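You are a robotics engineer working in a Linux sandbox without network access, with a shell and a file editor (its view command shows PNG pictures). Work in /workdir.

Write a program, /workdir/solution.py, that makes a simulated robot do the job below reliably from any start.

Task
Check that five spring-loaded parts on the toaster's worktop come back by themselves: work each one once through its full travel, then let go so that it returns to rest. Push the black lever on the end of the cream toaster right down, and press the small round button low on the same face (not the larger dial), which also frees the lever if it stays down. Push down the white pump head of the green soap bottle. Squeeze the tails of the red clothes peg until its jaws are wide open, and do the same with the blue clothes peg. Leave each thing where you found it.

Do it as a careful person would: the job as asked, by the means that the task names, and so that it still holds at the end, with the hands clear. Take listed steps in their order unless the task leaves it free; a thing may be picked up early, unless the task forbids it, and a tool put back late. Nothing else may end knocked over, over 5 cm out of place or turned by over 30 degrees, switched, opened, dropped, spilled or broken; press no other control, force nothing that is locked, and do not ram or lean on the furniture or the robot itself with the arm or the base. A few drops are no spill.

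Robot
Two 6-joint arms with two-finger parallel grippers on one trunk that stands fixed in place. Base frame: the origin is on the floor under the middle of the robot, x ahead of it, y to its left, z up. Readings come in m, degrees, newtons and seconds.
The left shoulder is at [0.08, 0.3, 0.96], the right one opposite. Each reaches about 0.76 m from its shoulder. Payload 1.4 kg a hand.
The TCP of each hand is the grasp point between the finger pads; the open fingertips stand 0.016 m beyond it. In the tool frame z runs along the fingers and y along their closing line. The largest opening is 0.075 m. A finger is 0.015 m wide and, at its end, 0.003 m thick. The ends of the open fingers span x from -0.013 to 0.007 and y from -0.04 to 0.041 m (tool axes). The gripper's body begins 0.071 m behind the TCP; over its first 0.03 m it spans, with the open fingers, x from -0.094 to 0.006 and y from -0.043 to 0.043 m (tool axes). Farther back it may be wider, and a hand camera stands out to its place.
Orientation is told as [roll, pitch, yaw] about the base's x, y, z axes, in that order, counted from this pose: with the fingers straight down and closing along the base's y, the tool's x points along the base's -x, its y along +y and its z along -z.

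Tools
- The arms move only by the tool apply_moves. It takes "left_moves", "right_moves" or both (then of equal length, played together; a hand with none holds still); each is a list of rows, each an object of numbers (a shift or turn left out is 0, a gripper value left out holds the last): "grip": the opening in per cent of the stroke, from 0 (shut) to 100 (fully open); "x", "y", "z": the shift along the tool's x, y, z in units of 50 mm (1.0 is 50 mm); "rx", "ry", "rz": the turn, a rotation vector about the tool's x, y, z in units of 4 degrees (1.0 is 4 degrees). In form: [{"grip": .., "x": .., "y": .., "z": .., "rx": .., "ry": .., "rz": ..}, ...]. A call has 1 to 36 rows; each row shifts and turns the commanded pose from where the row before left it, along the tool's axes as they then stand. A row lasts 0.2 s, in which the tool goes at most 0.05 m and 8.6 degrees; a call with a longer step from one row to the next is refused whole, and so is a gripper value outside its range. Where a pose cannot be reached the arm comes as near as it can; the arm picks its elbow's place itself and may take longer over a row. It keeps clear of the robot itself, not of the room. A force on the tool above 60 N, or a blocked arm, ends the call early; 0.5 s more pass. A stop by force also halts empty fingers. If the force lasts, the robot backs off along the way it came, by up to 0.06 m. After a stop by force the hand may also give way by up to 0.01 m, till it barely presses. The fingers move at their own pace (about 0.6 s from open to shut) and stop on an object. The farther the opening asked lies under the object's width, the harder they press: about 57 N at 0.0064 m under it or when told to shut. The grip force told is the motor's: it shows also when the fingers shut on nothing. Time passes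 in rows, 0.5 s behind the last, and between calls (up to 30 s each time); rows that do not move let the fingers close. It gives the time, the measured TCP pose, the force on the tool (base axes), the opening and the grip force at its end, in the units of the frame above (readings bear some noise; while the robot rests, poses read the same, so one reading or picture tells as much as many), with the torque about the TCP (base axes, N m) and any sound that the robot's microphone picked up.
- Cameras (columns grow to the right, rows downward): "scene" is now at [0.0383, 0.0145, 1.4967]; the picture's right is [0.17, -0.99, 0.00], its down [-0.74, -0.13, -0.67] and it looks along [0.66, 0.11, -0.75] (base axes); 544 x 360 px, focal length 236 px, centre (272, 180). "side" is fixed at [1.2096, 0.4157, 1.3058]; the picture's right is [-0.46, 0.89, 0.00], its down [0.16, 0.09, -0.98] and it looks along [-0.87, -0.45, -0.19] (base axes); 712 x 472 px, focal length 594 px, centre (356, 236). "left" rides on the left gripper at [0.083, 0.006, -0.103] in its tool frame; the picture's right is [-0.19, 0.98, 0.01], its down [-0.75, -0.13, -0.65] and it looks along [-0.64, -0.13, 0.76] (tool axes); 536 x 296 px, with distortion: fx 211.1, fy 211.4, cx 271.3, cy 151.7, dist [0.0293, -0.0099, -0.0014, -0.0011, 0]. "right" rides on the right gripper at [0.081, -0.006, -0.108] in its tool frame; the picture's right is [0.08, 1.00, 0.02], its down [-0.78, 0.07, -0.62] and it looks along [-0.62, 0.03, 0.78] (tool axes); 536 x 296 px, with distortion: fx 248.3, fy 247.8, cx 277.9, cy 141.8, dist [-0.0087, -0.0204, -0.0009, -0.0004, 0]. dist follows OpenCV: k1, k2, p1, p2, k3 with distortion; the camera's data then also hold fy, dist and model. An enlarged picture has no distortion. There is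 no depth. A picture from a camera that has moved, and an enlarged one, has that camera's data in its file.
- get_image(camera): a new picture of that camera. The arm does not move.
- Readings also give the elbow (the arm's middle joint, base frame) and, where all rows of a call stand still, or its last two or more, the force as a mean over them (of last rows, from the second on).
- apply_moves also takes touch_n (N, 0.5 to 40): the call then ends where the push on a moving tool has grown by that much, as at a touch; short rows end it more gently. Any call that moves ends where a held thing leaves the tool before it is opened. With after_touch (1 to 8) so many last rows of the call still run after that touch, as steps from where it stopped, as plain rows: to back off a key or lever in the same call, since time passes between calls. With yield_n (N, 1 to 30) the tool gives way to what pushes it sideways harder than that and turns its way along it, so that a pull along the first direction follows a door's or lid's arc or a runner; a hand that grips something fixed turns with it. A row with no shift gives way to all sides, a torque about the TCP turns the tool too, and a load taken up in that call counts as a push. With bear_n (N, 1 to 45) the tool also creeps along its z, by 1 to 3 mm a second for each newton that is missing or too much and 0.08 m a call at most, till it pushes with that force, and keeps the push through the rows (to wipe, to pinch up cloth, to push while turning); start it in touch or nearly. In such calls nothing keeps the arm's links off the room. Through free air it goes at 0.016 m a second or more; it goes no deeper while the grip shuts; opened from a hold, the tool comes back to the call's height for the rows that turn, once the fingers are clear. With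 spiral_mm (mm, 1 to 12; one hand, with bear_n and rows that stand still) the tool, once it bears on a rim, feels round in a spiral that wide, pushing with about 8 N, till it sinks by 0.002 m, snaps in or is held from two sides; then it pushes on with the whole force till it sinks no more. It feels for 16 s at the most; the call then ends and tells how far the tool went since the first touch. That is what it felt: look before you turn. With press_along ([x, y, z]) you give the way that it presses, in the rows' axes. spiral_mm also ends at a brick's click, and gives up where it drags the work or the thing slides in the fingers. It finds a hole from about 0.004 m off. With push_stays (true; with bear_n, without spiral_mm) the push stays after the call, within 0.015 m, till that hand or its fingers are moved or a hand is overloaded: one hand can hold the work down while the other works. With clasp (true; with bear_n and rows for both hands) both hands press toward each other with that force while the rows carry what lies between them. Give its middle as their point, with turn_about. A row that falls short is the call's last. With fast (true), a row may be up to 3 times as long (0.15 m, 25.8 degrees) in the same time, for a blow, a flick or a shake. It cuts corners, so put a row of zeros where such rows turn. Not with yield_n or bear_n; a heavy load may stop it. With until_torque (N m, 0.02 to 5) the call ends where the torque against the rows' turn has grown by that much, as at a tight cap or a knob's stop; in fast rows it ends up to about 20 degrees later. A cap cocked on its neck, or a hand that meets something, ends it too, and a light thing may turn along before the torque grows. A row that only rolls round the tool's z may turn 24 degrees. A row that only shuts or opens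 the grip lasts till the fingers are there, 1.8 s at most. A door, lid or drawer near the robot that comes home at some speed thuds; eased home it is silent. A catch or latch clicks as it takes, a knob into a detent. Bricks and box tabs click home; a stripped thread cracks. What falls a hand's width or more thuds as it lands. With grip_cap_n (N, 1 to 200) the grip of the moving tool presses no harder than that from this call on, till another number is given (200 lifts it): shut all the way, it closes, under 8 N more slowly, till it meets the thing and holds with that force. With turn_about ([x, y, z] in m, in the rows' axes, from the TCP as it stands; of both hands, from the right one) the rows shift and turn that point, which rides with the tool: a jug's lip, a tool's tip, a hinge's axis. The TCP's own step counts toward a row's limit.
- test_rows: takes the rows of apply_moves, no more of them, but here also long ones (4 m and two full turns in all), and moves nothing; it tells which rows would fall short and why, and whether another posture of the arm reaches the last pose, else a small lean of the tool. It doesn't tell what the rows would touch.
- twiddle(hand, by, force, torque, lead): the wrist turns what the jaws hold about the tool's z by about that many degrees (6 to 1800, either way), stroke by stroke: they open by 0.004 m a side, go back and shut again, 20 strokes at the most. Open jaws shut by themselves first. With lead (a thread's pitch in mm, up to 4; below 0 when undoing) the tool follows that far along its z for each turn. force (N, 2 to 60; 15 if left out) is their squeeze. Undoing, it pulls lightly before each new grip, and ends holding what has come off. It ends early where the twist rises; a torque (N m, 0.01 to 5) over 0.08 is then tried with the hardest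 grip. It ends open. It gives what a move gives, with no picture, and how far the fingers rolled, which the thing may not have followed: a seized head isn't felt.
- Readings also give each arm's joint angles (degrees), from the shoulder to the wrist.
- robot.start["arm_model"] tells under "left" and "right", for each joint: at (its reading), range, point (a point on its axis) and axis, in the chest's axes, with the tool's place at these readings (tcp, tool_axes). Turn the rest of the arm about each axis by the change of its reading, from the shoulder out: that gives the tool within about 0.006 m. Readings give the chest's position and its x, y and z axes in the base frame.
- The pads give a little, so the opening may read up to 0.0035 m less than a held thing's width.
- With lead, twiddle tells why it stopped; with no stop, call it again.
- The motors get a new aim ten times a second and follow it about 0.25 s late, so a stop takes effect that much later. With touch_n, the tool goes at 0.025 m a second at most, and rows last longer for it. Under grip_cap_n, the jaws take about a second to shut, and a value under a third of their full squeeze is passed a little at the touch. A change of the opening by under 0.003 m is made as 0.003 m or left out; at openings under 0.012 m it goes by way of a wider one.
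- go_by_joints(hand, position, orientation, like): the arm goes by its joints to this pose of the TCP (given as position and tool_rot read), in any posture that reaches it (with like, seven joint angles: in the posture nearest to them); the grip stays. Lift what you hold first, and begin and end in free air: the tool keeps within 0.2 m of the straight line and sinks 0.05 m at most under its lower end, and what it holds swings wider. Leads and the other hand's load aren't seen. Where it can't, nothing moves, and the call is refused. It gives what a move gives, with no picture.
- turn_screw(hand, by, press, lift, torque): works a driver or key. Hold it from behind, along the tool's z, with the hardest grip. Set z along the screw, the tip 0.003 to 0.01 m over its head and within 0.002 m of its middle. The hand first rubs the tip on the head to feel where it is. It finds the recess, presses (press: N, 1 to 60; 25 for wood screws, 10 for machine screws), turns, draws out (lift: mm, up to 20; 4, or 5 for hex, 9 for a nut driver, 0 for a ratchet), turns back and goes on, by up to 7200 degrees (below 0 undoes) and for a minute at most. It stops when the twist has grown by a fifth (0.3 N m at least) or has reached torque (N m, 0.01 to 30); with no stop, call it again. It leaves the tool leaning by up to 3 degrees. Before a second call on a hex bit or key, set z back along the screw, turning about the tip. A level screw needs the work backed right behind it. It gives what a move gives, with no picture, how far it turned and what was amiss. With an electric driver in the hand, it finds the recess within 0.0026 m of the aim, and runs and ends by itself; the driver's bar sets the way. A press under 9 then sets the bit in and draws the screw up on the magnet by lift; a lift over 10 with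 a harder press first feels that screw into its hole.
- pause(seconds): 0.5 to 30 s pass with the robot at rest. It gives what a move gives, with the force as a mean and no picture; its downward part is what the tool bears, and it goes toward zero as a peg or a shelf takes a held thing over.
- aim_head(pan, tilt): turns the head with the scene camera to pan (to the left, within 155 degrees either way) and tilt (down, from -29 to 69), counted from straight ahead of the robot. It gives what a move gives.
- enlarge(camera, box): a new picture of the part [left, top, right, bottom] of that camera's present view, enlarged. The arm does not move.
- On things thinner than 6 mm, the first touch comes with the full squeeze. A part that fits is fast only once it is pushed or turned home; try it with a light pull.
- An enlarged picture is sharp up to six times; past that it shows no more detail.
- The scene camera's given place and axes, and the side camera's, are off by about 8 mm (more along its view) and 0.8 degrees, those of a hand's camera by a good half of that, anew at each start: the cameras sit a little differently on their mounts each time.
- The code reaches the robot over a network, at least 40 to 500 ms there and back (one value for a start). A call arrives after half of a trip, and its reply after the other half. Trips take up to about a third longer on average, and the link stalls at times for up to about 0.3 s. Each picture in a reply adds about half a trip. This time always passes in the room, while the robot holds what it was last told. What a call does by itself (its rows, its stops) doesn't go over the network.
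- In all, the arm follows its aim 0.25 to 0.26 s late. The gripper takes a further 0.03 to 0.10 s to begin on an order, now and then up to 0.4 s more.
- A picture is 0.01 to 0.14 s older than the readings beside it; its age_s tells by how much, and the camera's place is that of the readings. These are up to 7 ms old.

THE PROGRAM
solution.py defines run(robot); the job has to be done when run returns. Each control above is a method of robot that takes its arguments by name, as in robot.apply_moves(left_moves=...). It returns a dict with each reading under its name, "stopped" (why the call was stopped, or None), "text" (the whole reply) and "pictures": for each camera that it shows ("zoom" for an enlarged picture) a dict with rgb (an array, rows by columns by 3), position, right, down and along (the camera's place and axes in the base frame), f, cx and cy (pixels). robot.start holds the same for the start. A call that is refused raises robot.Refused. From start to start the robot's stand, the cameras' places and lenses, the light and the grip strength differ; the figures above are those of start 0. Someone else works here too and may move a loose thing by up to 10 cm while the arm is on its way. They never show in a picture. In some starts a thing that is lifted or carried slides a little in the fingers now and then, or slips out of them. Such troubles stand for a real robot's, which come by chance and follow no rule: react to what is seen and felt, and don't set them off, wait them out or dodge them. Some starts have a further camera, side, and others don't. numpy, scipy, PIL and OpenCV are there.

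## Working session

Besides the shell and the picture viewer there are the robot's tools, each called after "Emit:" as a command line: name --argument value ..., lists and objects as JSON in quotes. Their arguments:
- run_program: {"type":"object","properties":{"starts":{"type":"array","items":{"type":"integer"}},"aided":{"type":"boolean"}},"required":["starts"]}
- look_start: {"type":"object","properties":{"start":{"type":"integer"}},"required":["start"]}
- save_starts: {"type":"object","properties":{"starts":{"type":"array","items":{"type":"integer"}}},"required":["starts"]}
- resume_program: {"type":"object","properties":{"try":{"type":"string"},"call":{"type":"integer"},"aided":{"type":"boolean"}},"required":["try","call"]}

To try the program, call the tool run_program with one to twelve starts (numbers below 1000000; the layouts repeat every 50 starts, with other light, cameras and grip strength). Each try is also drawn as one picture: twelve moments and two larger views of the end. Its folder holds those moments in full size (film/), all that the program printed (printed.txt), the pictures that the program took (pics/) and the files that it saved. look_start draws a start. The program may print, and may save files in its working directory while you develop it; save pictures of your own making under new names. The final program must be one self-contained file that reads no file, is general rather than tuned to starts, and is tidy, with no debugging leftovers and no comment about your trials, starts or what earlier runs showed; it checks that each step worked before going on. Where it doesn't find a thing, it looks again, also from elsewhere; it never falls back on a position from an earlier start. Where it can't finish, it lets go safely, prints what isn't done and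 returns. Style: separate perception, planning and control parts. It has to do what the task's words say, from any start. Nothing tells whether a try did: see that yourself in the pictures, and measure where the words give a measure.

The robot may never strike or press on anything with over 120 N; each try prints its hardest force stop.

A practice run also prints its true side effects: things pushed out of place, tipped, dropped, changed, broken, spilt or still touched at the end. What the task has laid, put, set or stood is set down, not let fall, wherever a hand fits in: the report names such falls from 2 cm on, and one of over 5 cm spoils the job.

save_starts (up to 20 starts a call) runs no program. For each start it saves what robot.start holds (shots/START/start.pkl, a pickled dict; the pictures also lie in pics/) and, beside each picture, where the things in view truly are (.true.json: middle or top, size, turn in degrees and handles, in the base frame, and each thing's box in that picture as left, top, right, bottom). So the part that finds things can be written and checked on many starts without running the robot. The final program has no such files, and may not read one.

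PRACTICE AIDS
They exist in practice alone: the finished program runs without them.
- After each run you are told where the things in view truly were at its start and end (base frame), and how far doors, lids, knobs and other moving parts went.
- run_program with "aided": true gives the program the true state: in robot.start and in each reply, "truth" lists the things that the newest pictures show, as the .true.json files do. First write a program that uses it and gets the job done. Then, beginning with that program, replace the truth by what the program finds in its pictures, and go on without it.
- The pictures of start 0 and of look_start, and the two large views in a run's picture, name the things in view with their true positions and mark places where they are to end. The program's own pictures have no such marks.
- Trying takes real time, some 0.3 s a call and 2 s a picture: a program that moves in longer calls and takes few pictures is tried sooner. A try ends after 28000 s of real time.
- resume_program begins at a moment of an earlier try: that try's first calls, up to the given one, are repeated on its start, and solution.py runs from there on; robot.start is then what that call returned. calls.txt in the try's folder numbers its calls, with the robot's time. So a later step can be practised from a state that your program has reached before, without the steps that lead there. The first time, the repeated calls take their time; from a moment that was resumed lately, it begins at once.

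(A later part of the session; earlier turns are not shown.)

```bash
cd /workdir && wc src/*.py && cat src/d_control.py src/e_job.py
```

```text
  248  1240 10084 src/a_shapes.py
  269  1633 13895 src/b_percept.py
  312  2000 16906 src/c_plan.py
  314  1568 15105 src/d_control.py
  171   846  8267 src/e_job.py
 1314  7287 64257 total
# ------------------------------------------------------------------------------- control

class Arm:
    """Drives one arm. Postures passed in and out are true ones: readings plus the seen offsets."""

    USUAL_LAG = np.array([0.3, 0.7, 0.7, 0.6, 0.4, 0.3]) * DEG
    MOST_GIVE = 0.001

    def __init__(self, robot, side):
        self.robot, self.side = robot, side
        self.model = ArmModel(robot.start, side)
        self.offsets = self.unloaded_offsets = np.zeros(6)
        self.lags = np.array([-self.USUAL_LAG, self.USUAL_LAG])
        self.sounds, self.approach, self.mount_checked = "", None, False
        self._read(robot.start)
        self.aim, self.force = self.motors, 0.0
        self.trail = way_from_rest(self.model, self.motors)
        self.rest = self.trail[0]

    @property
    def joints(self):
        return self.motors + self.offsets

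    def tip(self):
        return self.model.pose(self.joints, self.approach.tool_point)[0]

    def depth(self):
        """How far the tool point is past the approach's place."""
        return (self.tip() - self.approach.place()) @ self.approach.direction()

    def miss(self):
        """How far the tool point is beside the approach's line."""
        return np.linalg.norm(self.tip() - self.approach.place(-self.depth()))

    def pushes_it_away(self):
        """Whether the tool has gone on farther than a short stroke and the arm's give explain."""
        return self.depth() > 0.006 + 0.6 * self.MOST_GIVE * self.force

    def correct(self, offsets):
        self.offsets = offsets
        if not self.force:
            self.unloaded_offsets = offsets

    def _read(self, reply):
        self.motors = np.array(reply[self.side + "_joint angles"])[self.model.used] * DEG
        self.gap = reply[self.side + "_finger_gap"]
        self.sounds += str(reply.get("heard") or "")

    def _call(self, control, **arguments):
        """Makes a call that moves the arm; tells what went wrong in it, if anything."""
        try:
            reply = control(**arguments)
        except self.robot.Refused as refusal:
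            return f"refused: {refusal}"
        self._read(reply)
        return reply["stopped"] or ("out of reach" if "out of reach" in reply["text"] else None)

    def _play(self, rows):
        for first in range(0, len(rows), 36):
            moves = {self.side + "_moves": rows[first:first + 36]}
            trouble = self._call(self.robot.apply_moves, **moves)
            if trouble:
                self.settle(self.motors)
                raise Setback(f"the {self.side} arm stopped: {trouble}")

    def _drive(self, postures, pace):
        """Leads the motors' aim through the postures, by about pace metres in a row."""
        aims = np.vstack([self.aim, np.clip(postures - self.offsets, self.model.low, self.model.high)])
        aims = np.vstack([np.linspace(a, b, 5)[:-1] for a, b in itertools.pairwise(aims)] + [aims[-1]])
        shifts, turns = self._steps(aims)
        lengths = np.maximum(np.linalg.norm(shifts, axis=1), 0.33 * np.linalg.norm(turns, axis=1))
        along = np.append(0, np.cumsum(lengths + 1e-9))
        time = np.linspace(0, 1, int(np.ceil(along[-1] / pace)) + 1)
        eased = along[-1] * time ** 2 * (3 - 2 * time)
        aims = np.column_stack([np.interp(eased, along, angles) for angles in aims.T])
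        shifts, turns = self._steps(aims)
        rows = [dict(zip(("x", "y", "z", "rx", "ry", "rz"), map(float, row)))
                for row in np.hstack([shifts / 0.05, turns / (4 * DEG)])]
        self.aim = aims[-1]
        self._play(rows + [{}])

    def _steps(self, postures):
        places, axes = self.model.pose(postures)
        back = np.swapaxes(axes[:-1], -1, -2)
        return turned(back, np.diff(places, axis=0)), rotation_vector(back @ axes[1:])

    def _lag(self, way):
        """How far friction keeps the joints behind their aim when they are to go that way."""
        return self.lags.mean(0) + np.ptp(self.lags, axis=0) / 2 * np.clip(way / (0.3 * DEG), -1, 1)

    def follow(self, postures, pace):
        """Moves through free air, and notes how far the joints lag."""
        before, way = self.motors, postures[-1] - postures[-2]
        self._drive(postures[1:] + self._lag(way), pace)
        lag, moved = self.aim - self.motors, self.motors - before
        if np.abs(lag).max() > 4 * DEG:
            self.settle(self.motors)
            raise Setback(f"the {self.side} arm is held back")
        sense, bounds = np.sign(way), ((way > 0).astype(int), range(6))
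        surprise = lag - self.lags[bounds]
        telling = (moved * sense > 0.5 * DEG) | (surprise * sense > 0)
        self.lags[bounds] += 0.35 * surprise * (telling & (np.abs(lag) < 2 * DEG))

    def settle(self, motors):
        """Has the robot itself set its aim to a posture close by, which clears any slip of it."""
        place, axes = self.model.pose(motors)
        angles = Rotation.from_matrix(axes @ FINGERS_DOWN).as_euler("xyz", degrees=True)
        like = np.zeros(7)
        like[self.model.used] = motors / DEG
        trouble = self._call(self.robot.go_by_joints, hand=self.side, position=place.tolist(),
                             orientation=angles.tolist(), like=like.tolist())
        self.aim, self.force = self.motors if trouble else motors, 0.0

    def set_out(self, path, approach):
        """Goes from rest to where an approach begins."""
        self.trail = path - self.offsets
        self.follow(path, 0.027)
        self.approach = approach

    def withdraw(self):
        """Goes to rest by the way it came."""
        nearest = np.linalg.norm(self.trail - self.motors, axis=1).argmin()
        self.follow(np.vstack([self.motors, self.trail[nearest::-1]]) + self.offsets, 0.027)
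        self.settle(self.rest)

    def _posture_at(self, place):
        return self.model.solve(place, self.approach.axes, self.approach.tool_point, self.joints,
                                margin=np.abs(self.offsets) + DEG)[0]

    def go(self, place, pace=0.006):
        """A short free move of the approach's tool point."""
        self.follow(np.array([self.joints, self._posture_at(place)]), pace)

    def bear(self, depth, force=0.0):
        """Aims so that, held at that depth, the tool point pushes along the approach with a force."""
        approach = self.approach
        posture = self._posture_at(approach.place(-depth))
        lead = self.model.lead(posture, approach.tool_point, force * approach.direction())
        self.force = force
        self._drive(posture + self._lag(posture - self.joints) + lead, 0.005)

    def grip(self, gap, rows=1):
        openings = np.clip(100 * np.linspace(self.gap, gap, rows + 1)[1:] / FULL_GAP, 0, 100)
        self._play([{"grip": float(opening)} for opening in openings] + [{}, {}])

    def touch(self):
        """Goes on along the approach till the tool stays behind its aim, and rests there lightly."""
        wanted = self.depth()
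        while self.depth() < 0.015:
            before = self.depth()
            wanted += 0.004
            self.bear(wanted)
            if wanted - self.depth() > 0.005 and self.depth() - before < 0.0015:
                self.bear(self.depth(), 2.5)
                return
        raise Setback(f"the fingers met nothing beside the {self.approach.thing.name}")

    def lean_harder(self, step):
        """Adds to the push, if the arm can, and follows the part for as long as it gives way."""
        approach = self.approach
        strength = self.model.strength(self.motors, approach.tool_point, approach.direction())
        if strength < self.force + 1:
            return False
        force = min(self.force + max(step, 0.1 * self.force), strength)
        for _ in range(8):
            before = self.depth()
            self.bear(before, force)
            if self.depth() > approach.contact.stroke + 0.012 + force * self.MOST_GIVE:
                self.bear(self.depth())
                self.go(self.tip() - 0.03 * approach.axes[:, 2])
                raise Setback(f"the fingers slipped off the {approach.thing.name}")
            if self.depth() - before < 0.006:
                break
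        return True

    def slide(self, place, axes):
        """Slides a held thing just over the worktop, till the tool has that place and those axes."""
        approach, lift = self.approach, 0.002 * UP
        shares = np.linspace(0, 1, 6)[:, None]
        turns = Rotation.from_rotvec(shares * rotation_vector(axes @ approach.axes.T)).as_matrix()
        places = self.tip() + shares * (place - self.tip()) + lift
        postures, _ = self.model.solve(places, turns @ approach.axes, approach.tool_point,
                                       self.joints, margin=np.abs(self.offsets) + DEG)
        approach.axes, self.force = axes, 0.0
        self.follow(np.vstack([self.joints, postures]), 0.006)

    def let_go(self):
        """Lets a sprung part push the fingers back, no faster than they yield, and draws off."""
        if self.approach is None:
            return
        approach = self.approach
        while self.force > 0:
            self.bear(self.depth(), max(0.85 * self.force - 2.2, 0))
        if self.gap < approach.contact.gap - 0.005:
            self.grip(approach.contact.gap)     # at once: a peg would creep out of slow fingers
        self.offsets = self.unloaded_offsets
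        if self.depth() > -0.018:
            self.go(self.tip() - (self.depth() + 0.022) * approach.direction())
        self.follow(np.array([self.motors, self.trail[-1]]) + self.offsets, 0.012)
        self.approach = None


class Eyes:
    """Takes the pictures and keeps the worktop's state up to date."""

    HEAD_AIMS = ((0, 47), (14, 43), (-14, 52))
    OFFSET_SPREAD = np.array([0.7, 1, 1, 2.5, 2.5, 2.5]) * DEG

    def __init__(self, robot, worktop):
        self.robot, self.worktop = robot, worktop
        self.head_aim = self.wide_view = None

    def _enlarge(self, camera, wide_view, pixels, margin):
        reply = self.robot.enlarge(camera=camera, box=wide_view.box_round(pixels, margin))
        return View(reply["pictures"]["zoom"])

    def _head_view(self, points, margin):
        return self._enlarge("scene", self.wide_view, self.wide_view.project(points), margin)

    def _aim_head(self, aim):
        if aim != self.head_aim:
            self.robot.aim_head(pan=aim[0], tilt=aim[1])
            self.wide_view = View(self.robot.get_image(camera="scene")["pictures"]["scene"])
            self.head_aim = aim

    def _hidden(self, view, thing):
        """The part of a head camera's picture in which the bottle would hide another thing."""
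        bottle = self.worktop.bottle
        if thing is bottle or bottle.state is None:
            return None
        return cv2.dilate(paint(view.size, sum(view.draw(bottle, bottle.state), [])), np.ones((7, 7)))

    def _confirm(self, thing, guess):
        """Fits the thing in a close picture by the head camera; tells whether it is there."""
        view = self._head_view(thing.corners(guess), 10)
        state, met = fit_in_view(view, thing, guess, 30, self._hidden(view, thing))
        if met < thing.CRISP_SHARE or abs(state[SCALE] - 1) > 0.15:
            return False
        thing.state = state
        if thing is self.worktop.toaster:
            self.worktop.height = state[HEIGHT]
        return True

    def _find(self, overview, thing):
        guesses = sightings(overview, thing, self.worktop.height, self._hidden(overview, thing))
        if thing.state is not None:
            guesses += [thing.with_travel(travel) for travel in thing.RESTS]
        return any(self._confirm(thing, guess) for guess in guesses)

    def survey(self, wanted, things=None):
        """Finds the things with the head camera, and looks round if the wanted one is missing."""
        missing = things or self.worktop.things
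        for aim in self.HEAD_AIMS:
            self._aim_head(aim)
            area = grid((0.3, 0.75), (-0.28, 0.28), self.worktop.height + np.array([0, 0.1]))
            overview = self._head_view(area @ rotation(UP, aim[0] * DEG).T, 0)
            missing = [thing for thing in missing if not self._find(overview, thing)]
            if all(thing is not wanted and thing.state is not None for thing in missing):
                return
        if wanted in missing:
            raise Setback(f"the {wanted.name} was not found")

    def is_at_rest(self, thing):
        """Whether the thing's sprung part fits the head camera's picture better at rest than in."""
        self.survey(thing, [thing])
        view = self._head_view(thing.corners(), 10)
        fits = [fit_in_view(view, thing, thing.with_travel(travel), 10, self._hidden(view, thing))
                for travel in (0, thing.STROKE)]
        return share_met(fits[0]) >= share_met(fits[1])

    def check_mount(self, arm):
        """Finds how the hand camera sits on its bracket, unless that is known already."""
        if arm.mount_checked:
            return
        model, wide = arm.model, arm.model.wide_view
        fits = [(model.mount, 0.6)]
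        for gap in (FULL_GAP, 0.055, 0.035):
            arm.grip(gap)
            tips = wide.project(np.vstack(both_fingers(FINGER_END, arm.gap)), model.mount)
            fits.append(fit_mount(self._enlarge(arm.side, wide, tips, 30), model.mount, arm.gap))
            if share_met(fits[-1]) > 0.85:
                break
        model.mount, arm.mount_checked = max(fits, key=share_met)[0], True

    def look(self, arm, rough=False, travel=None):
        """Fits the thing in the hand camera's picture: corrects its state and the arm's offsets.

        travel tells about how far the sprung part is in by now. Gives whether the thing was seen.
        """
        thing, model, wide = arm.approach.thing, arm.model, arm.model.wide_view
        margin = 70 if rough else 30
        guess = np.concatenate([thing.state, arm.offsets])
        spread = np.concatenate([[0.01, 0.01, 0.007, 1.5 * DEG, 0, 0], self.OFFSET_SPREAD])
        spread *= 1.0 if rough else 0.4
        if travel is not None:
            guess[TRAVEL], spread[TRAVEL] = travel, 0.003
        pixels = wide.project(thing.corners(guess), model.camera(arm.joints))
        view = self._enlarge(arm.side, wide, pixels, margin)

        def draw(numbers):
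            return view.draw(thing, numbers[:6], model.camera(arm.motors + numbers[6:]))
        numbers, met = fit_outline([view.tone(colour) for colour in thing.colours], draw, guess,
                                   spread, margin * view.focal / wide.focal, 4 if rough else 3,
                                   gripper_mask(view, model.mount, arm.gap))
        if met > thing.CRISP_SHARE and np.abs(numbers[6:] / self.OFFSET_SPREAD).max() < 5:
            thing.state = numbers[:6]
            arm.correct(numbers[6:])
            return True
        return not rough and self.look(arm, True, travel)

    def guide(self, arm, rough=False):
        if not self.look(arm, rough):
            raise Setback(f"the {arm.approach.thing.name} is not where it was seen")

# ------------------------------------------------------------------------------- the job

class Job:
    ATTEMPTS = 5
    MOST_PUSH, MOST_POKE = 47, 22

    def __init__(self, robot):
        self.worktop = Worktop()
        self.eyes = Eyes(robot, self.worktop)
        self.arms = [Arm(robot, "left"), Arm(robot, "right")]
        self.arms_out = self.arms[::-1]     # away from rest, in the order in which they set out
        self.tried_axes, self.strokes, self.setbacks = [], 0, 0

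    def carry_out(self):
        """Does the steps in their order; gives the names of those that were not done."""
        toaster, bottle, red_peg, blue_peg = self.worktop.things
        steps = [("toaster lever", self.push_down, toaster, False),
                 ("toaster button", self.press_button, toaster, True),
                 ("soap pump", self.push_down, bottle, True),
                 ("red peg", self.squeeze, red_peg, True),
                 ("blue peg", self.squeeze, blue_peg, True)]
        return [step[0] for step in steps if not self.attempt(*step)]

    def attempt(self, name, work, thing, springs_back):
        """Works a part once and sees that it is back; tries anew where it could not be worked."""
        self.tried_axes, self.strokes, self.setbacks, worked = [], 0, 0, False
        while not worked and self.setbacks < self.ATTEMPTS and self.strokes < thing.MOST_STROKES:
            try:
                self.clear_hands()
                self.eyes.survey(thing)
                work(thing)
                worked = True
            except Setback as setback:
                print(f"{name}: {setback}")
                self.setbacks += self.ATTEMPTS if isinstance(setback, DeadEnd) else 1
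        for _ in range(self.ATTEMPTS):
            try:
                self.clear_hands()
                return worked and (not springs_back or self.eyes.is_at_rest(thing))
            except Setback as setback:
                print(f"after the {name}: {setback}")
        return False

    def clear_hands(self, but=0):
        """Lets go gently and brings the arms to rest, out of the head's view; but so many stay."""
        while len(self.arms_out) > but:
            arm = self.arms_out[-1]
            arm.let_go()
            arm.withdraw()
            self.arms_out.pop()
            self.eyes.check_mount(arm)

    def reach(self, contact):
        """Brings the better free arm to where its camera sees the thing."""
        self.worktop.busy_arm = None
        for busy in self.arms_out:
            centres, radii = busy.model.balls(busy.joints, busy.gap)
            self.worktop.busy_arm = contact.thing.to_base(busy.approach.thing.to_local(centres)), radii
        plans = [(*best_approach(self.worktop, arm.model, arm.rest, contact, self.tried_axes), arm)
                 for arm in self.arms if arm not in self.arms_out]
        cost, approach, lookout, arm = min(plans, key=lambda plan: plan[0])
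        if not np.isfinite(cost):
            raise Setback(f"no hand gets at the {contact.thing.name}")
        self.tried_axes.append(approach.axes)
        arm.grip(contact.gap)
        arm.correct(arm.offsets / 2)
        path = route(self.worktop, arm.model, arm.joints, lookout, contact.gap)
        self.arms_out.append(arm)
        arm.set_out(path, approach)
        self.eyes.guide(arm, rough=True)
        return arm

    def close_in(self, contact, short_by):
        """Brings a hand's fingers to just short of the contact, guided by its camera."""
        arm = self.reach(contact)
        approach = arm.approach
        arm.go(approach.place(short_by + 0.016))
        self.eyes.guide(arm)
        for share in (1, 0.7, 0.7, 0.5, 0.5):    # play in the joints can make a full step overshoot
            arm.go(arm.tip() + share * (approach.place(short_by) - arm.tip()))
            self.eyes.guide(arm)
            if arm.miss() < 0.0025:
                break
        if arm.miss() > 0.005:
            raise Setback(f"the fingers do not line up with the {contact.thing.name}")
        return arm

    def push_down(self, thing):
        """Pushes a part right down; where one arm is too weak, the other one joins in beside it."""
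        if self.lean_home(thing, thing.SPOTS[0]):
            return
        for spot in list(thing.SPOTS[1:]) * 3:
            try:
                if self.lean_home(thing, spot):
                    return
                break
            except Setback as setback:
                print(f"second hand: {setback}")
                self.clear_hands(but=1)
        if thing.state[TRAVEL] < thing.STROKE - 0.002:
            raise Setback(f"the {thing.name} is too stiff")

    def lean_home(self, thing, spot):
        """Leans a free hand on a part ever harder; tells whether more force moved it no farther."""
        contact = leaning_contact(thing, spot, thing.PART, thing.STROKE)
        arm = self.close_in(contact, 0.008 - thing.state[TRAVEL])
        self.strokes += len(self.arms_out) == 1
        arm.bear(thing.state[TRAVEL])
        travels = {0.0: -np.inf}
        while sum(each.force for each in self.arms) < self.MOST_PUSH and arm.lean_harder(2):
            if arm.depth() > min(thing.STROKE - 0.008, thing.state[TRAVEL] + 0.02):
                if not self.eyes.look(arm, travel=min(arm.depth(), thing.STROKE)):
                    continue
                travel = travels[arm.force] = arm.depth()
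                thing.state = thing.with_travel(min(travel, thing.STROKE))
                before = max(far for force, far in travels.items() if force <= max(arm.force - 4, 0))
                if thing.STROKE - 0.0045 < travel < before + 0.0007:
                    return True
        return False

    def press_button(self, toaster):
        """Presses the button, which clicks early in its travel: at about half of the full force."""
        arm = self.close_in(poking_contact(toaster), 0.006)
        self.strokes += 1
        arm.sounds, enough = "", np.inf
        arm.bear(0.001)
        while arm.force < min(enough + 3, self.MOST_POKE) and not arm.pushes_it_away():
            arm.bear(arm.depth() + 0.001, arm.force + 1.5)
            if arm.miss() > 0.007:
                raise Setback("the fingers slipped off the button")
            if "click" in arm.sounds:
                enough = min(enough, 1.75 * arm.force)
        if "click" not in arm.sounds:
            raise Setback("the button did not click")
        if arm.force < enough:
            raise DeadEnd("it clicked, but is too stiff to go home before the toaster slides")

    def squeeze(self, peg):
        """Shuts the fingers on the tails; their opening, and a thud, tell that the tails have met."""
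        arm = self.close_in(pinching_contact(peg), 0.014)
        if peg.as_found is None:
            peg.as_found = arm.approach.thing.state
        arm.touch()
        arm.grip(peg.TAIL_WIDTH + 0.009, rows=2)    # a tilted hand has to sink as it shuts
        arm.sounds = ""
        arm.grip(0)
        least, most = np.array(peg.SQUEEZED_WIDTH) * peg.state[SCALE]
        if not least < arm.gap < most + 0.0015 * ("thud" in arm.sounds):
            peg.overlap += 0.004 if arm.gap <= least else -0.003
            raise Setback(f"the fingers shut to {1000 * arm.gap:.1f} mm, not on the tails' ends")
        self.put_back(arm, peg)

    def put_back(self, arm, peg):
        """Lets go of a held peg where and how it was found, and sees that it lies so."""
        approach = arm.approach
        along_fingers = np.cross(approach.axes[:, 1], UP)
        along_fingers *= along_fingers @ approach.thing.forward()
        shift, turn = peg.way_back(approach.thing.state, approach.contact.spot)
        turn -= np.arcsin(np.cross(approach.thing.forward(), unit(along_fingers))[2])
        shift[HEIGHT] = 0
        arm.slide(*best_release(self.worktop, arm.model, arm.joints, approach, shift, turn))
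        self.clear_hands()
        self.eyes.survey(peg, [peg])
        shift, turn = peg.way_back(peg.state)
        if abs(turn) > 24 * DEG or np.linalg.norm(shift[:2]) > 0.04:
            raise Setback("it does not lie as it was found")


def run(robot):
    not_done = Job(robot).carry_out()
    print("Not done: " + ", ".join(not_done) if not_done else "All five parts came back.")
```

```bash
cd /workdir && cat dev/x2.py && cat dev/build.sh
```

```text
def ramp(arm,stations,pace):
    a=arm.approach; P=[]
    way=arm._posture_at(a.place(-stations[-1][0]))-arm.joints
    for depth,force in stations:
        p=arm._posture_at(a.place(-depth)); P.append(p+arm._lag(way)+arm.model.lead(p,a.tool_point,force*a.direction()))
    arm.force=force
    arm._drive(np.array(P),pace); ev('bear ramp',force,len(REC.log[-1][1][arm.side+'_moves']),'rel',rel(arm),REC.last[arm.side+'_ft_force'],nows()[2],moved('soap bottle'),REC.truth['washing-up liquid pump']['tilt'])
def pd(s,t):
    arm = s.close_in(leaning_contact(t, t.SPOTS[0], t.PART, t.STROKE), 0.008)
    a=arm.approach
    F=min(45,arm.model.strength(arm._posture_at(a.place(-0.03))-arm.offsets,a.tool_point,a.direction()))
    arm.bear(-0.002)
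    st=[(0.019+0.0004*f,f) for f in (min(16,F-1),F)]
    ramp(arm,st,0.02)
    ramp(arm,st[:1]+[(0,0),(-0.008,0)],0.02)
Job.push_down=pd
#!/bin/sh
# build.sh final | build.sh [step words to keep]
cd /workdir; cat src/*.py > solution.py
[ "$1" = final ] || { echo "ONLY='$*'.split()" >> solution.py; cat dev/harness.py >> solution.py; }
python3 -c "import solution"
```

```bash
cd /workdir && cat src/a_shapes.py src/c_plan.py
```

```text
"""Works the toaster lever, its button, the soap pump and two clothes pegs once each.

The head camera finds each thing. The hand camera then fits the thing's shape, which also
tells how far the arm truly lies from its readings. The joints are soft, so a part is pressed
by aiming the joints past their place by just the angles that give the wanted force.

Parts: geometry, shapes, perception, planning, control, the job. Units: m, rad, N.
"""
import copy
import itertools
from dataclasses import dataclass

import cv2
import numpy as np
from scipy.linalg import block_diag
from scipy.spatial.distance import cdist
from scipy.spatial.transform import Rotation

# ------------------------------------------------------------------------------ geometry

DEG = np.pi / 180
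X_AXIS, Y_AXIS, UP = np.eye(3)
FINGERS_DOWN = np.diag([-1.0, 1.0, -1.0])


class Setback(Exception):
    """A step did not work out; it may be tried again after a new look."""


class DeadEnd(Setback):
    """A step went as far as it can; another try would go no farther."""


def unit(vectors):
    return vectors / np.linalg.norm(vectors, axis=-1, keepdims=True)


def rotation(axis, angles):
    """Rotation matrices about one axis, for one angle or an array of them."""
    cross = np.cross(np.eye(3), axis)
    angles = np.asarray(angles, float)[..., None, None]
    return np.eye(3) + np.sin(angles) * cross + (1 - np.cos(angles)) * (cross @ cross)


def rotation_vector(matrices):
    vectors = Rotation.from_matrix(matrices.reshape(-1, 3, 3)).as_rotvec()
    return vectors.reshape(matrices.shape[:-1])


def turned(matrices, vectors):
    return np.einsum("...ij,...j->...i", matrices, vectors)


def hand_axes(heading, lean, roll=0.0, tip_over=0.0):
    """Tool axes: fingers leaning from straight down toward a heading, tipped sideways, rolled."""
    return (rotation(UP, heading) @ rotation(X_AXIS, tip_over) @ rotation(-Y_AXIS, lean)
            @ FINGERS_DOWN @ rotation(UP, roll))


def grid(*values):
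    """All combinations of the values, one in a row; for three pairs, the corners of a box."""
    return np.array(list(itertools.product(*values)), float)


def rounded_box(xs, ys, zs, radius):
    corners = grid(*[(low + radius, high - radius) for low, high in (xs, ys, zs)])
    ball = np.array([unit(d) for d in grid(*[(-1, 0, 1)] * 3) if d.any()])
    return (corners[:, None] + radius * ball).reshape(-1, 3)


def lathed(profile, degrees=range(0, 360, 12)):
    """Points of a round solid about z, from (radius, height) pairs."""
    angles = np.array(degrees) * DEG
    return np.array([(r * np.cos(a), r * np.sin(a), z) for r, z in profile for a in angles])


def box_distance(points, corners):
    outside = np.maximum(corners.min(0) - points, points - corners.max(0))
    return np.linalg.norm(np.maximum(outside, 0), axis=-1) + np.minimum(outside.max(-1), 0)


# -------------------------------------------------------------------------------- shapes

PLACE, HEIGHT, YAW, SCALE, TRAVEL = slice(0, 3), 2, 3, 4, 5


class Thing:
    """A thing on the worktop. Its state is x, y, z, yaw, scale and its sprung part's travel."""

    RESTS = (0.0,)
    SPREAD = (0.02, 0.02, 0.02, 6 * DEG, 0, 0)
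    MOST_STROKES = 4
    CRISP_SHARE = 0.6

    def __init__(self, name, *colours):
        self.name, self.colours = name, colours
        self.state = None

    def to_base(self, points, state=None):
        state = self.state if state is None else state
        return state[PLACE] + state[SCALE] * np.asarray(points) @ rotation(UP, state[YAW]).T

    def to_local(self, points):
        return (points - self.state[PLACE]) @ rotation(UP, self.state[YAW]) / self.state[SCALE]

    def with_travel(self, travel):
        return np.append(self.state[:TRAVEL], travel)

    def forward(self):
        return rotation(UP, self.state[YAW])[:, 0]

    def variants(self, guess):
        """The states from which a fit has to begin so as not to miss the true one."""
        return [guess]

    def corners(self, state=None):
        """Points all round its coloured pieces, in the base frame."""
        state = self.state if state is None else state
        return self.to_base(np.vstack(sum(self.layers(state[TRAVEL]), [])), state)

    def marks(self, travel):
        """A few points from each of its coloured pieces, in the base frame."""
        pieces = sum(self.layers(travel), [])
        return self.to_base(np.vstack([piece[::len(piece) // 8] for piece in pieces]))

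    def distance(self, points):
        local = self.to_local(points)
        return np.min([box_distance(local, block) for block in self.blocks()], axis=0)

    def blocks(self):
        return self.layers(self.state[TRAVEL])[0]

    def layers(self, travel):
        """For each of its colours, the convex pieces that show it."""
        raise NotImplementedError


class Toaster(Thing):
    """Origin on the worktop under the middle of the end face; x points into the toaster."""

    STROKE = 0.076
    RESTS = (0.0, STROKE)
    BODY = grid((0, 0.27), (-0.085, 0.085), (0, 0.175))
    TOP = grid((0.012, 0.258), (-0.065, 0.065), (0.175, 0.19))
    SLOT = np.vstack([grid((-0.0012, -0.0006), (-0.0035, 0.0035), [0.0724]),
                      grid((-0.0012, 0.0037), (-0.0035, 0.0035), [0.16])])
    PART = rounded_box((-0.0247, -0.0036), (-0.0165, 0.0165), (0.1527, 0.163), 0.003)
    BUTTON = lathed([(0.0054, -0.004), (0.0064, -0.003), (0.0064, 0)])[:, ::-1] + (0, 0.03, 0.038)
    DIAL = lathed([(0.0111, -0.01), (0.0117, -0.001)])[:, ::-1] + (0, -0.03, 0.038)
    SPOTS = np.array([(-0.016, 0, 0.163)])
    BUTTON_FACE = np.array([-0.004, 0.03, 0.038])
    BLOB_MIDDLES = (BUTTON.mean(0), DIAL.mean(0))
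    BLOB_AREA = (0.5e-4, 10e-4)
    YAWS = np.arange(-100, 61, 8) * DEG

    def layers(self, travel):
        return [[self.SLOT, self.PART - travel * UP, self.BUTTON, self.DIAL]]

    def blocks(self):
        return super().blocks() + [self.BODY, self.TOP]


class Bottle(Thing):
    """Origin under the middle of the bottle; x points along the spout."""

    STROKE = 0.016
    MOST_STROKES = 2    # each one gives a dose of soap
    RADIUS, TOP = 0.032, 0.135
    BODY = lathed([(0.03, 0), (0.0315, 0.004), (RADIUS, 0.105), (0.0303, 0.1105), (0.013, 0.1245)])
    LABEL = lathed([(RADIUS + 0.001, 0.027), (RADIUS + 0.001, 0.086)], range(-84, 85, 12))
    PART = rounded_box((-0.014, 0.05), (-0.012, 0.012), (0.1585, 0.1705), 0.004)
    SPOTS = np.array([(-0.003, 0, 0.1705), (0.037, 0, 0.1705)])
    BLOB_MIDDLES = (np.array([0, 0, 0.07]),)
    BLOB_AREA = (15e-4, 120e-4)
    YAWS = (0.0,)
    CRISP_SHARE = 0.42

    def layers(self, travel):
        return [[self.BODY], [self.LABEL], [self.PART - travel * UP]]

    def distance(self, points):
        local = self.to_local(points)
        section = np.stack([np.hypot(local[..., 0], local[..., 1]), local[..., 2]], axis=-1)
        body = box_distance(section, grid((-self.RADIUS, self.RADIUS), (0, self.TOP)))
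        return np.minimum(body, box_distance(local, self.PART))


class Peg(Thing):
    """Origin under the pivot; x points to the tails."""

    STROKE = 16 * DEG
    TAIL, TAIL_WIDTH, THICKNESS = 0.038, 0.0175, 0.0095
    SQUEEZED_WIDTH = (0.004, 0.009)
    HALF = np.array([(x, y, z) for z in (0, THICKNESS) for x, y in [
        (-0.0335, 0), (-0.0335, 0.0038), (0, 0.0065), (0.038, 0.0087), (0.038, 0.0063), (-0.001, 0)]])
    BLOB_MIDDLES = (np.array([0.003, 0, 0.005]),)
    BLOB_AREA = (2e-4, 20e-4)
    YAWS = np.arange(0, 360, 10) * DEG
    SPREAD = (0.02, 0.02, 0, 4 * DEG, 0.03, 0)

    def __init__(self, name, colour):
        super().__init__(name, colour)
        self.overlap = 0.0105   # how much of the tails the fingers are to cover
        self.as_found = None    # its state before it was first touched

    def layers(self, travel):
        half = self.HALF @ rotation(UP, travel / 2)
        return [[half, half * (1, -1, 1)]]

    def way_back(self, state, spot=np.zeros(3)):
        """The shift of a spot, and the turn, that would lay it as it was found."""
        turn = (self.as_found[YAW] - state[YAW] + np.pi) % (2 * np.pi) - np.pi
        return self.to_base(spot, self.as_found) - self.to_base(spot, state), turn

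    def variants(self, guess):
        return [np.append(guess[PLACE], (guess[YAW] + flip, size, guess[TRAVEL]))
                for flip in (0, np.pi) for size in (0.95, 1.05)]


# The gripper in its tool frame; y of a finger counts from its pad.
FINGER_END = np.vstack([grid((-0.006, 0.0055), (0.0002, 0.0028), [0.0148]),
                        grid((-0.028, 0.0058), (0.0004, 0.0072), [-0.0112])])
FINGER_ROOT = np.vstack([FINGER_END[4:], grid((-0.094, 0.006), (0, 0.028), [-0.058, -0.07])])
GRIPPER_BODY = grid((-0.094, 0.006), (-0.045, 0.045), (-0.087, -0.066))
PAD_EDGE = np.vstack([np.linspace(a, b, 20) for a, b in itertools.pairwise(
    [(0.007, 0, -0.01), (0.007, 0, 0.016), (-0.006, 0, 0.016), (-0.022, 0, -0.003)])])
FINGER_BACK = np.array([(x, np.interp(z, (-0.058, -0.0112, 0.0148), (0.028, 0.0072, 0.0028)), z)
                        for z in np.linspace(-0.05, 0.0148, 28)
                        for x in np.linspace(0.85 * z - 0.0185, 0.0055, 12)])
PAD_MIDDLE = np.array([-0.002, 0, 0.009])
FULL_GAP = 0.075

# Balls (x, y, z, radius) that cover a finger, its end first, and the rest of the gripper.
FINGER_BALLS = np.array([(0.003, 0.001, 0.012, 0.004), (-0.006, 0.001, 0.011, 0.004),
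                         (0, 0.004, -0.02, 0.007), (-0.025, 0.004, -0.017, 0.006),
                         (-0.003, 0.011, -0.042, 0.01), (-0.045, 0.008, -0.038, 0.009),
                         (-0.002, 0.02, -0.063, 0.009), (-0.045, 0.02, -0.06, 0.009),
                         (-0.07, 0.015, -0.055, 0.009), (-0.087, 0.018, -0.063, 0.009)])
BODY_BALLS = np.vstack([grid((-0.004, -0.044, -0.084), (-0.033, 0, 0.033), [-0.077], [0.012]),
                        grid([-0.044], [0], (-0.11, -0.14, -0.175), [0.034]),
                        [(-0.08, 0, -0.1, 0.02)]])


def both_fingers(points, gap):
    outer = points + (0, gap / 2, 0)
    return [outer, outer * (1, -1, 1)]


# ------------------------------------------------------------------------------ planning

ELBOW, SWIVEL = 2, 4


class ArmModel:
    """One arm's kinematics and bulk. All methods take one posture or an array of postures."""

    STRAIGHTEST_ELBOW = 31 * DEG
    STIFFNESS = np.array([80.0, 80, 80, 10, 10, 10])
    MOST_SHIFT, MOST_TWIST, MOST_FORCE = 0.208, 38 * DEG, 48

    def __init__(self, start, side):
        data = start["arm_model"][side]
        chest, chest_axes = np.array(start["chest position"]), np.array(start["chest axes"])
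        self.used = [i for i, axis in enumerate(data["axis"]) if any(axis)]
        self.reference = np.array(data["at"])[self.used] * DEG
        self.points = chest + np.array(data["point"])[self.used] @ chest_axes
        self.hinges = unit(np.array(data["axis"])[self.used] @ chest_axes)
        self.tcp, self.axes = read_pose(start, side)
        self.low, self.high = (np.array(data["range"])[self.used] + (2, -2)).T * DEG
        self.low[ELBOW] = self.STRAIGHTEST_ELBOW
        self.wide_view = View(start["pictures"][side])
        self.mount = ((self.wide_view.origin - self.tcp) @ self.axes,
                      self.axes.T @ self.wide_view.axes)

    def chain(self, joints):
        """The TCP, the tool's axes, and a point and the direction of each joint's axis."""
        turn, shift, points, hinges = np.eye(3), np.zeros(joints.shape[:-1] + (3,)), [], []
        for i, (point, hinge) in enumerate(zip(self.points, self.hinges)):
            points.append(turn @ point + shift)
            turn = turn @ rotation(hinge, joints[..., i] - self.reference[i])
            hinges.append(turn @ hinge)
            shift = points[-1] - turn @ point
        return turn @ self.tcp + shift, turn @ self.axes, np.stack(points, -2), np.stack(hinges, -2)

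    def pose(self, joints, tool_point=np.zeros(3)):
        tcp, axes, _, _ = self.chain(joints)
        return tcp + turned(axes, tool_point), axes

    def camera(self, joints):
        origin, axes = self.pose(joints, self.mount[0])
        return origin, axes @ self.mount[1]

    def lead(self, joints, tool_point, force):
        """The angles by which the joints' aim has to lead for the tool point to push with a force."""
        tcp, axes, points, hinges = self.chain(joints)
        point = tcp + turned(axes, tool_point)
        return np.cross(hinges, point[..., None, :] - points) @ force / self.STIFFNESS

    def give(self, joints, tool_point, direction):
        """How far the big joints yield to a newton; the less, the more an error of aim pushes."""
        return self.lead(joints, tool_point, direction)[..., :3] ** 2 @ self.STIFFNESS[:3]

    def strength(self, joints, tool_point, direction):
        """The most force along a direction that the soft joints bear in a posture."""
        forces = np.arange(self.MOST_FORCE) + 1
        aims = joints + np.multiply.outer(forces, self.lead(joints, tool_point, direction))
        (place, axes), (aimed_places, aimed_axes) = self.pose(joints), self.pose(aims)
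        shifts = np.linalg.norm(aimed_places - place, axis=-1)
        twists = np.linalg.norm(rotation_vector(aimed_axes @ np.swapaxes(axes, -1, -2)), axis=-1)
        in_range = ((aims >= self.low) & (aims <= self.high)).all(-1)
        return (in_range & (shifts < self.MOST_SHIFT) & (twists < self.MOST_TWIST)).sum(0)

    def solve(self, place, axes, tool_point, seed, margin=0.0):
        """Joints that bring the tool point to a place, and whether the axes are met as well.

        At the end of the reach the axes give way before the place does.
        """
        joints = np.broadcast_to(seed, axes.shape[:-2] + (6,))
        low, high = self.low + margin, self.high - margin
        for weight in np.geomspace(0.3, 0.02, 24):
            tcp, now, points, hinges = self.chain(joints)
            point = tcp + turned(now, tool_point)
            miss, twist = place - point, rotation_vector(axes @ np.swapaxes(now, -1, -2))
            slopes = np.concatenate([np.cross(hinges, point[..., None, :] - points),
                                     weight * hinges], -1)
            error = np.concatenate([miss, weight * twist], -1)[..., None]
            for _ in range(2):
                normal = slopes @ np.swapaxes(slopes, -1, -2) + (0.05 * weight) ** 2 * np.eye(6)
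                step = np.linalg.solve(normal, slopes @ error)[..., 0]
                stuck = ((joints <= low) & (step < 0)) | ((joints >= high) & (step > 0))
                slopes = slopes * ~stuck[..., None]
            step /= np.maximum(1, np.abs(step).max(-1, keepdims=True) / 0.4)
            joints = np.clip(joints + step, low, high)
        met = (np.linalg.norm(miss, axis=-1) < 0.001) & (np.linalg.norm(twist, axis=-1) < DEG)
        return joints, met

    def balls(self, joints, gap):
        """Centres and radii of balls that cover hand and forearm; the first four: fingertips."""
        fingers = np.stack(both_fingers(FINGER_BALLS[:, :3], gap), 1).reshape(-1, 3)
        housing = self.mount[0] - 0.013 * self.mount[1][:, 2]
        stalk = np.linspace(housing, (-0.015, 0, housing[2]), 6)
        tcp, axes, points, hinges = self.chain(joints)
        hand = np.vstack([fingers, BODY_BALLS[:, :3], stalk]) @ np.swapaxes(axes, -1, -2)
        elbow, wrist, motor = points[..., 2, :], points[..., 3, :], points[..., 4, :]
        motor = motor + 0.6 * hinges[..., 4, :] * (
            (motor - wrist) * hinges[..., 4, :]).sum(-1, keepdims=True)
        links = [motor] + [wrist + share * (elbow - wrist) for share in (0, 0.25, 0.5)]
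        radii = np.concatenate([np.repeat(FINGER_BALLS[:, 3], 2), BODY_BALLS[:, 3],
                                [0.019] + [0.008] * 5, [0.04] * 4])
        return np.concatenate([tcp[..., None, :] + hand, np.stack(links, -2)], -2), radii

    def share_in_view(self, joints, points, gap):
        """How much of the points the hand camera would show beside the fingers."""
        view, (origin, axes) = self.wide_view, self.camera(joints)
        clear = 1.0 - gripper_mask(view, self.mount, gap).astype(np.float32)
        clear = cv2.blur(np.pad(clear[12:-12, 12:-12], 12), (15, 15))
        return sample(clear, view.project(points, (origin[..., None, :], axes))).mean(-1)


def read_pose(readings, side):
    turn = Rotation.from_euler("xyz", readings[side + "_tool_rot"], degrees=True).as_matrix()
    return np.array(readings[side + "_position"]), turn @ FINGERS_DOWN


class Worktop:
    """What is known of the worktop and of the things on it."""

    USUAL_HEIGHT = 0.9
    COOKWARE = grid((-0.08, 0.5), (0.04, 0.5), (0, 0.095))    # room left to pans, from the bottle

    def __init__(self):
        self.height = self.USUAL_HEIGHT
        self.toaster = Toaster("toaster", "black")
        self.bottle = Bottle("soap bottle", "green", "mixed", "white")
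        self.pegs = [Peg("red peg", "red"), Peg("blue peg", "blue")]
        self.things = [self.toaster, self.bottle, *self.pegs]
        self.busy_arm = None    # the balls of an arm that holds a part down and waits for help

    def clearance(self, model, joints, gap, target=None):
        """The room round the arm. Near a target, the fingertips may touch it and the worktop."""
        centres, radii = model.balls(joints, gap)
        room = centres[..., 2] - self.height
        if target is not None:
            room = np.minimum(room, target.distance(centres))
            room[..., :4] = np.inf
            room[..., 4:8] += 0.012
        for thing in self.things:
            if thing is not target and thing.state is not None:
                room = np.minimum(room, thing.distance(centres))
        if self.busy_arm is not None:
            between = cdist(centres.reshape(-1, 3), self.busy_arm[0]) - self.busy_arm[1]
            room = np.minimum(room, between.min(1).reshape(room.shape))
        if self.bottle.state is not None:
            room = np.minimum(room, box_distance(centres - self.bottle.state[PLACE], self.COOKWARE))
        return (room - radii).min(-1)


@dataclass
class Contact:
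    """Where a thing is to be touched, with the ways in which the hand might be held for it."""
    thing: Thing
    spot: np.ndarray        # in the thing's frame
    direction: np.ndarray   # of the last move, in the thing's frame
    stroke: float
    gap: float
    axes: np.ndarray
    tool_points: np.ndarray
    costs: np.ndarray


class Approach:
    """One way of making a contact. It keeps its own copy of the thing, as its arm sees it."""

    def __init__(self, contact, index):
        self.contact, self.thing = contact, copy.copy(contact.thing)
        self.axes, self.tool_point = contact.axes[index], contact.tool_points[index]

    def direction(self):
        return rotation(UP, self.thing.state[YAW]) @ self.contact.direction

    def place(self, short_by=0.0):
        return self.thing.to_base(self.contact.spot) - short_by * self.direction()


def leaning_contact(thing, spot, piece, stroke):
    """Ways to lay the shut fingers on a piece. Level and swung aside, the wrist bears the most."""
    heading, lean, roll = grid(range(-100, 101, 4), range(54, 91, 4), (-90, 90)).T * DEG
    axes = hand_axes(heading, lean, roll)
    in_thing = rotation(UP, -thing.state[YAW]) @ axes
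    backs = (np.vstack(both_fingers(FINGER_BACK, 0)) - PAD_MIDDLE) @ np.swapaxes(in_thing, -1, -2)
    over_piece = box_distance(backs[..., :2] + spot[:2], piece[:, :2]) < -0.002
    heights = np.where(over_piece, backs[..., 2], np.inf)
    lowest = heights.min(1, keepdims=True)
    off_spot = np.where(heights < lowest + 0.001, np.linalg.norm(backs[..., :2], axis=-1), 0)
    return Contact(thing, spot, -UP, stroke, 0.0, axes, PAD_MIDDLE + lowest * in_thing[:, 2],
                   (off_spot.max(1) / 0.015) ** 4)


def poking_contact(toaster):
    """Ways to press the button with the end of the shut fingers."""
    heading, lean, roll = grid(range(-60, 41, 10), range(30, 86, 5), range(-90, 91, 15)).T * DEG
    axes = hand_axes(heading, lean, roll)
    push = toaster.forward() @ axes
    leading = np.exp(push @ PAD_EDGE.T / 0.001)
    tool_points = leading @ PAD_EDGE / leading.sum(1, keepdims=True)
    costs = 4 * (1 - push[:, 2]) ** 2 + 4 * np.minimum(push[:, 0], 0) ** 2 + push[:, 1] ** 4
    return Contact(toaster, toaster.BUTTON_FACE, X_AXIS, 0.0, 0.0, axes, tool_points, costs)


def pinching_contact(peg):
    """Ways to stand the fingers beside a peg so that they cover only the ends of its tails."""
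    flip, askew, lean, tip_over = grid((0, 180), range(-25, 26, 5), range(-28, 45, 4),
                                       range(-20, 21, 4)).T * DEG
    axes = hand_axes(peg.state[YAW] + flip + askew, lean, tip_over=tip_over)
    in_peg = rotation(UP, -peg.state[YAW]) @ axes
    edges = np.array(both_fingers(PAD_EDGE, peg.TAIL_WIDTH))[:, None] @ np.swapaxes(in_peg, -1, -2)
    lowest = edges[..., 2].min((0, 2))
    along = np.where(edges[..., 2] < lowest[:, None] + 0.8 * peg.THICKNESS, edges[..., 0], np.inf)
    inmost = np.take_along_axis(edges, along.argmin(-1)[..., None, None], 2)[:, :, 0]
    middle = inmost.mean(0) + np.ptp(inmost, axis=0) * X_AXIS / 4
    tool_points = turned(np.swapaxes(in_peg, -1, -2), np.column_stack([middle[:, :2], lowest]))
    costs = (askew / DEG / 10) ** 2 + np.abs(tip_over / DEG / 8) ** 3 + ((lean / DEG - 5) / 28) ** 2
    spot = (peg.TAIL - peg.overlap / peg.state[SCALE]) * X_AXIS
    return Contact(peg, spot, -UP, 0.0, peg.TAIL_WIDTH + 0.019, axes, tool_points, costs)


def shortfall(value, wanted):
    return np.maximum(1 - value / wanted, 0) ** 2


def best_approach(worktop, model, seed, contact, tried_axes):
    """The cost, the approach and its lookout posture that suit an arm best."""
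    thing, every = contact.thing, Approach(contact, slice(None))
    costs, joints = contact.costs.copy(), np.tile(seed, (len(contact.costs), 1))
    for axes in tried_axes:
        costs += 2 * shortfall(np.linalg.norm(rotation_vector(contact.axes @ axes.T), axis=1), 1)
    for depth in (contact.stroke, -0.02):
        left = np.flatnonzero(np.isfinite(costs))
        if not len(left):
            return np.inf, None, None
        joints[left], met = model.solve(every.place(-depth), contact.axes[left],
                                        contact.tool_points[left], joints[left], margin=6 * DEG)
        room = worktop.clearance(model, joints[left], contact.gap, thing)
        marks = thing.marks(thing.state[TRAVEL] + max(depth, 0))
        costs[left] += np.where(met & (room > 0.005), 8 * shortfall(room, 0.025), np.inf)
        costs[left] += 3 * shortfall(model.share_in_view(joints[left], marks, contact.gap), 1)
        if contact.stroke:
            strength = model.strength(joints[left], contact.tool_points[left], every.direction())
            costs[left] += 0.4 * (model.MOST_FORCE - strength)
            costs[left] += 6 * shortfall(np.sin(joints[left, SWIVEL]), 0.5)
        else:
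            give = model.give(joints[left], contact.tool_points[left], every.direction())
            costs[left] += 4 * shortfall(joints[left, ELBOW], 65 * DEG) + 8 * shortfall(give, 0.002)
    plans = []
    for i in np.argsort(costs)[:5]:
        approach = Approach(contact, i)
        cost, posture = best_lookout(worktop, model, joints[i], approach)
        plans.append((costs[i] + cost, approach, posture))
    return min(plans, key=lambda plan: plan[0])


def best_lookout(worktop, model, near, approach):
    """The cost and posture of a place well clear of all from which the thing is seen."""
    contact, across = approach.contact, np.linspace(-0.05, 0.05, 5)
    standoffs = grid(across, across, (0.02, 0.04, 0.07)) - 0.03 * approach.direction()
    joints, met = model.solve(approach.place() + standoffs,
                              np.tile(approach.axes, (len(standoffs), 1, 1)), approach.tool_point,
                              near, margin=6 * DEG)
    marks = contact.thing.marks(contact.thing.state[TRAVEL])
    costs = (12 * shortfall(worktop.clearance(model, joints, contact.gap), 0.055)
             + 12 * shortfall(worktop.clearance(model, (joints + near) / 2, contact.gap), 0.025)
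             + 8 * shortfall(model.share_in_view(joints, marks, contact.gap), 1)
             + 5 * np.linalg.norm(standoffs, axis=1) + 0.5 * ~met)
    best = costs.argmin()
    return costs[best], joints[best]


def best_release(worktop, model, joints, approach, shift, turn):
    """The tool's place and axes that shift and turn a held peg as far as may be; it may roll."""
    parts, shares, rolls = grid((0, 0.5, 1), np.linspace(0, 1, 9), np.arange(-24, 25, 3) * DEG).T
    place = model.pose(joints, approach.tool_point)[0] + np.outer(parts, shift)
    axes = rotation(UP, shares * turn) @ rotation(approach.thing.forward(), rolls) @ approach.axes
    postures, met = model.solve(place, axes, approach.tool_point, joints, margin=3 * DEG)
    room = np.min([worktop.clearance(model, each, approach.contact.gap, approach.contact.thing)
                   for each in (postures, (joints + postures) / 2)], axis=0)
    costs = (((1 - shares) * turn / DEG / 8) ** 2 + (rolls / DEG / 12) ** 2
             + ((1 - parts) * np.linalg.norm(shift) / 0.012) ** 2 + 8 * shortfall(room, 0.025))
    costs[~met | (room < 0.003) | (np.abs(postures - joints).max(1) > 60 * DEG)] = np.inf
    if not np.isfinite(costs.min()):
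        return place[0], approach.axes
    return place[costs.argmin()], axes[costs.argmin()]


def route(worktop, model, start, goal, gap):
    """Postures along a smooth curve from start to goal, bowed away from what is in between."""
    share = np.linspace(0, 1, 30)[:, None]
    bows = np.zeros((1, 6))
    for count, size in ((150, 20), (80, 8)):
        jitter = np.random.default_rng(0).normal(0, size * DEG, (count, 6))
        bows = np.vstack([bows, bows + jitter])
        paths = start + share * (goal - start) + 4 * share * (1 - share) * bows[:, None]
        paths = np.clip(paths, np.min([model.low + 5 * DEG, start, goal], 0),
                        np.max([model.high - 5 * DEG, start, goal], 0))
        room = worktop.clearance(model, paths, gap)
        best = (100 * (np.maximum(1 - room / 0.06, 0) ** 3).mean(1) + (bows ** 2).sum(1)).argmin()
        bows = bows[[best]]
    if room[best].min() < min(0.015, room[best, 0] - 0.004, room[best, -1] - 0.004):
        raise Setback("no clear way for the arm")
    return paths[best]


def way_from_rest(model, posture):
    """Postures from a rest beside the head's view to a posture, coming straight down on it."""
    outward, (place, axes) = np.sign(model.tcp[1]), model.pose(posture)
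    rest, _ = model.solve(model.points[1] + (0.27, 0.04 * outward, 0.12),
                          hand_axes(8 * DEG * outward, 35 * DEG), np.zeros(3), posture)
    above, _ = model.solve(place + 0.09 * UP, axes, np.zeros(3), posture)
    return np.array([rest, above, posture])
```

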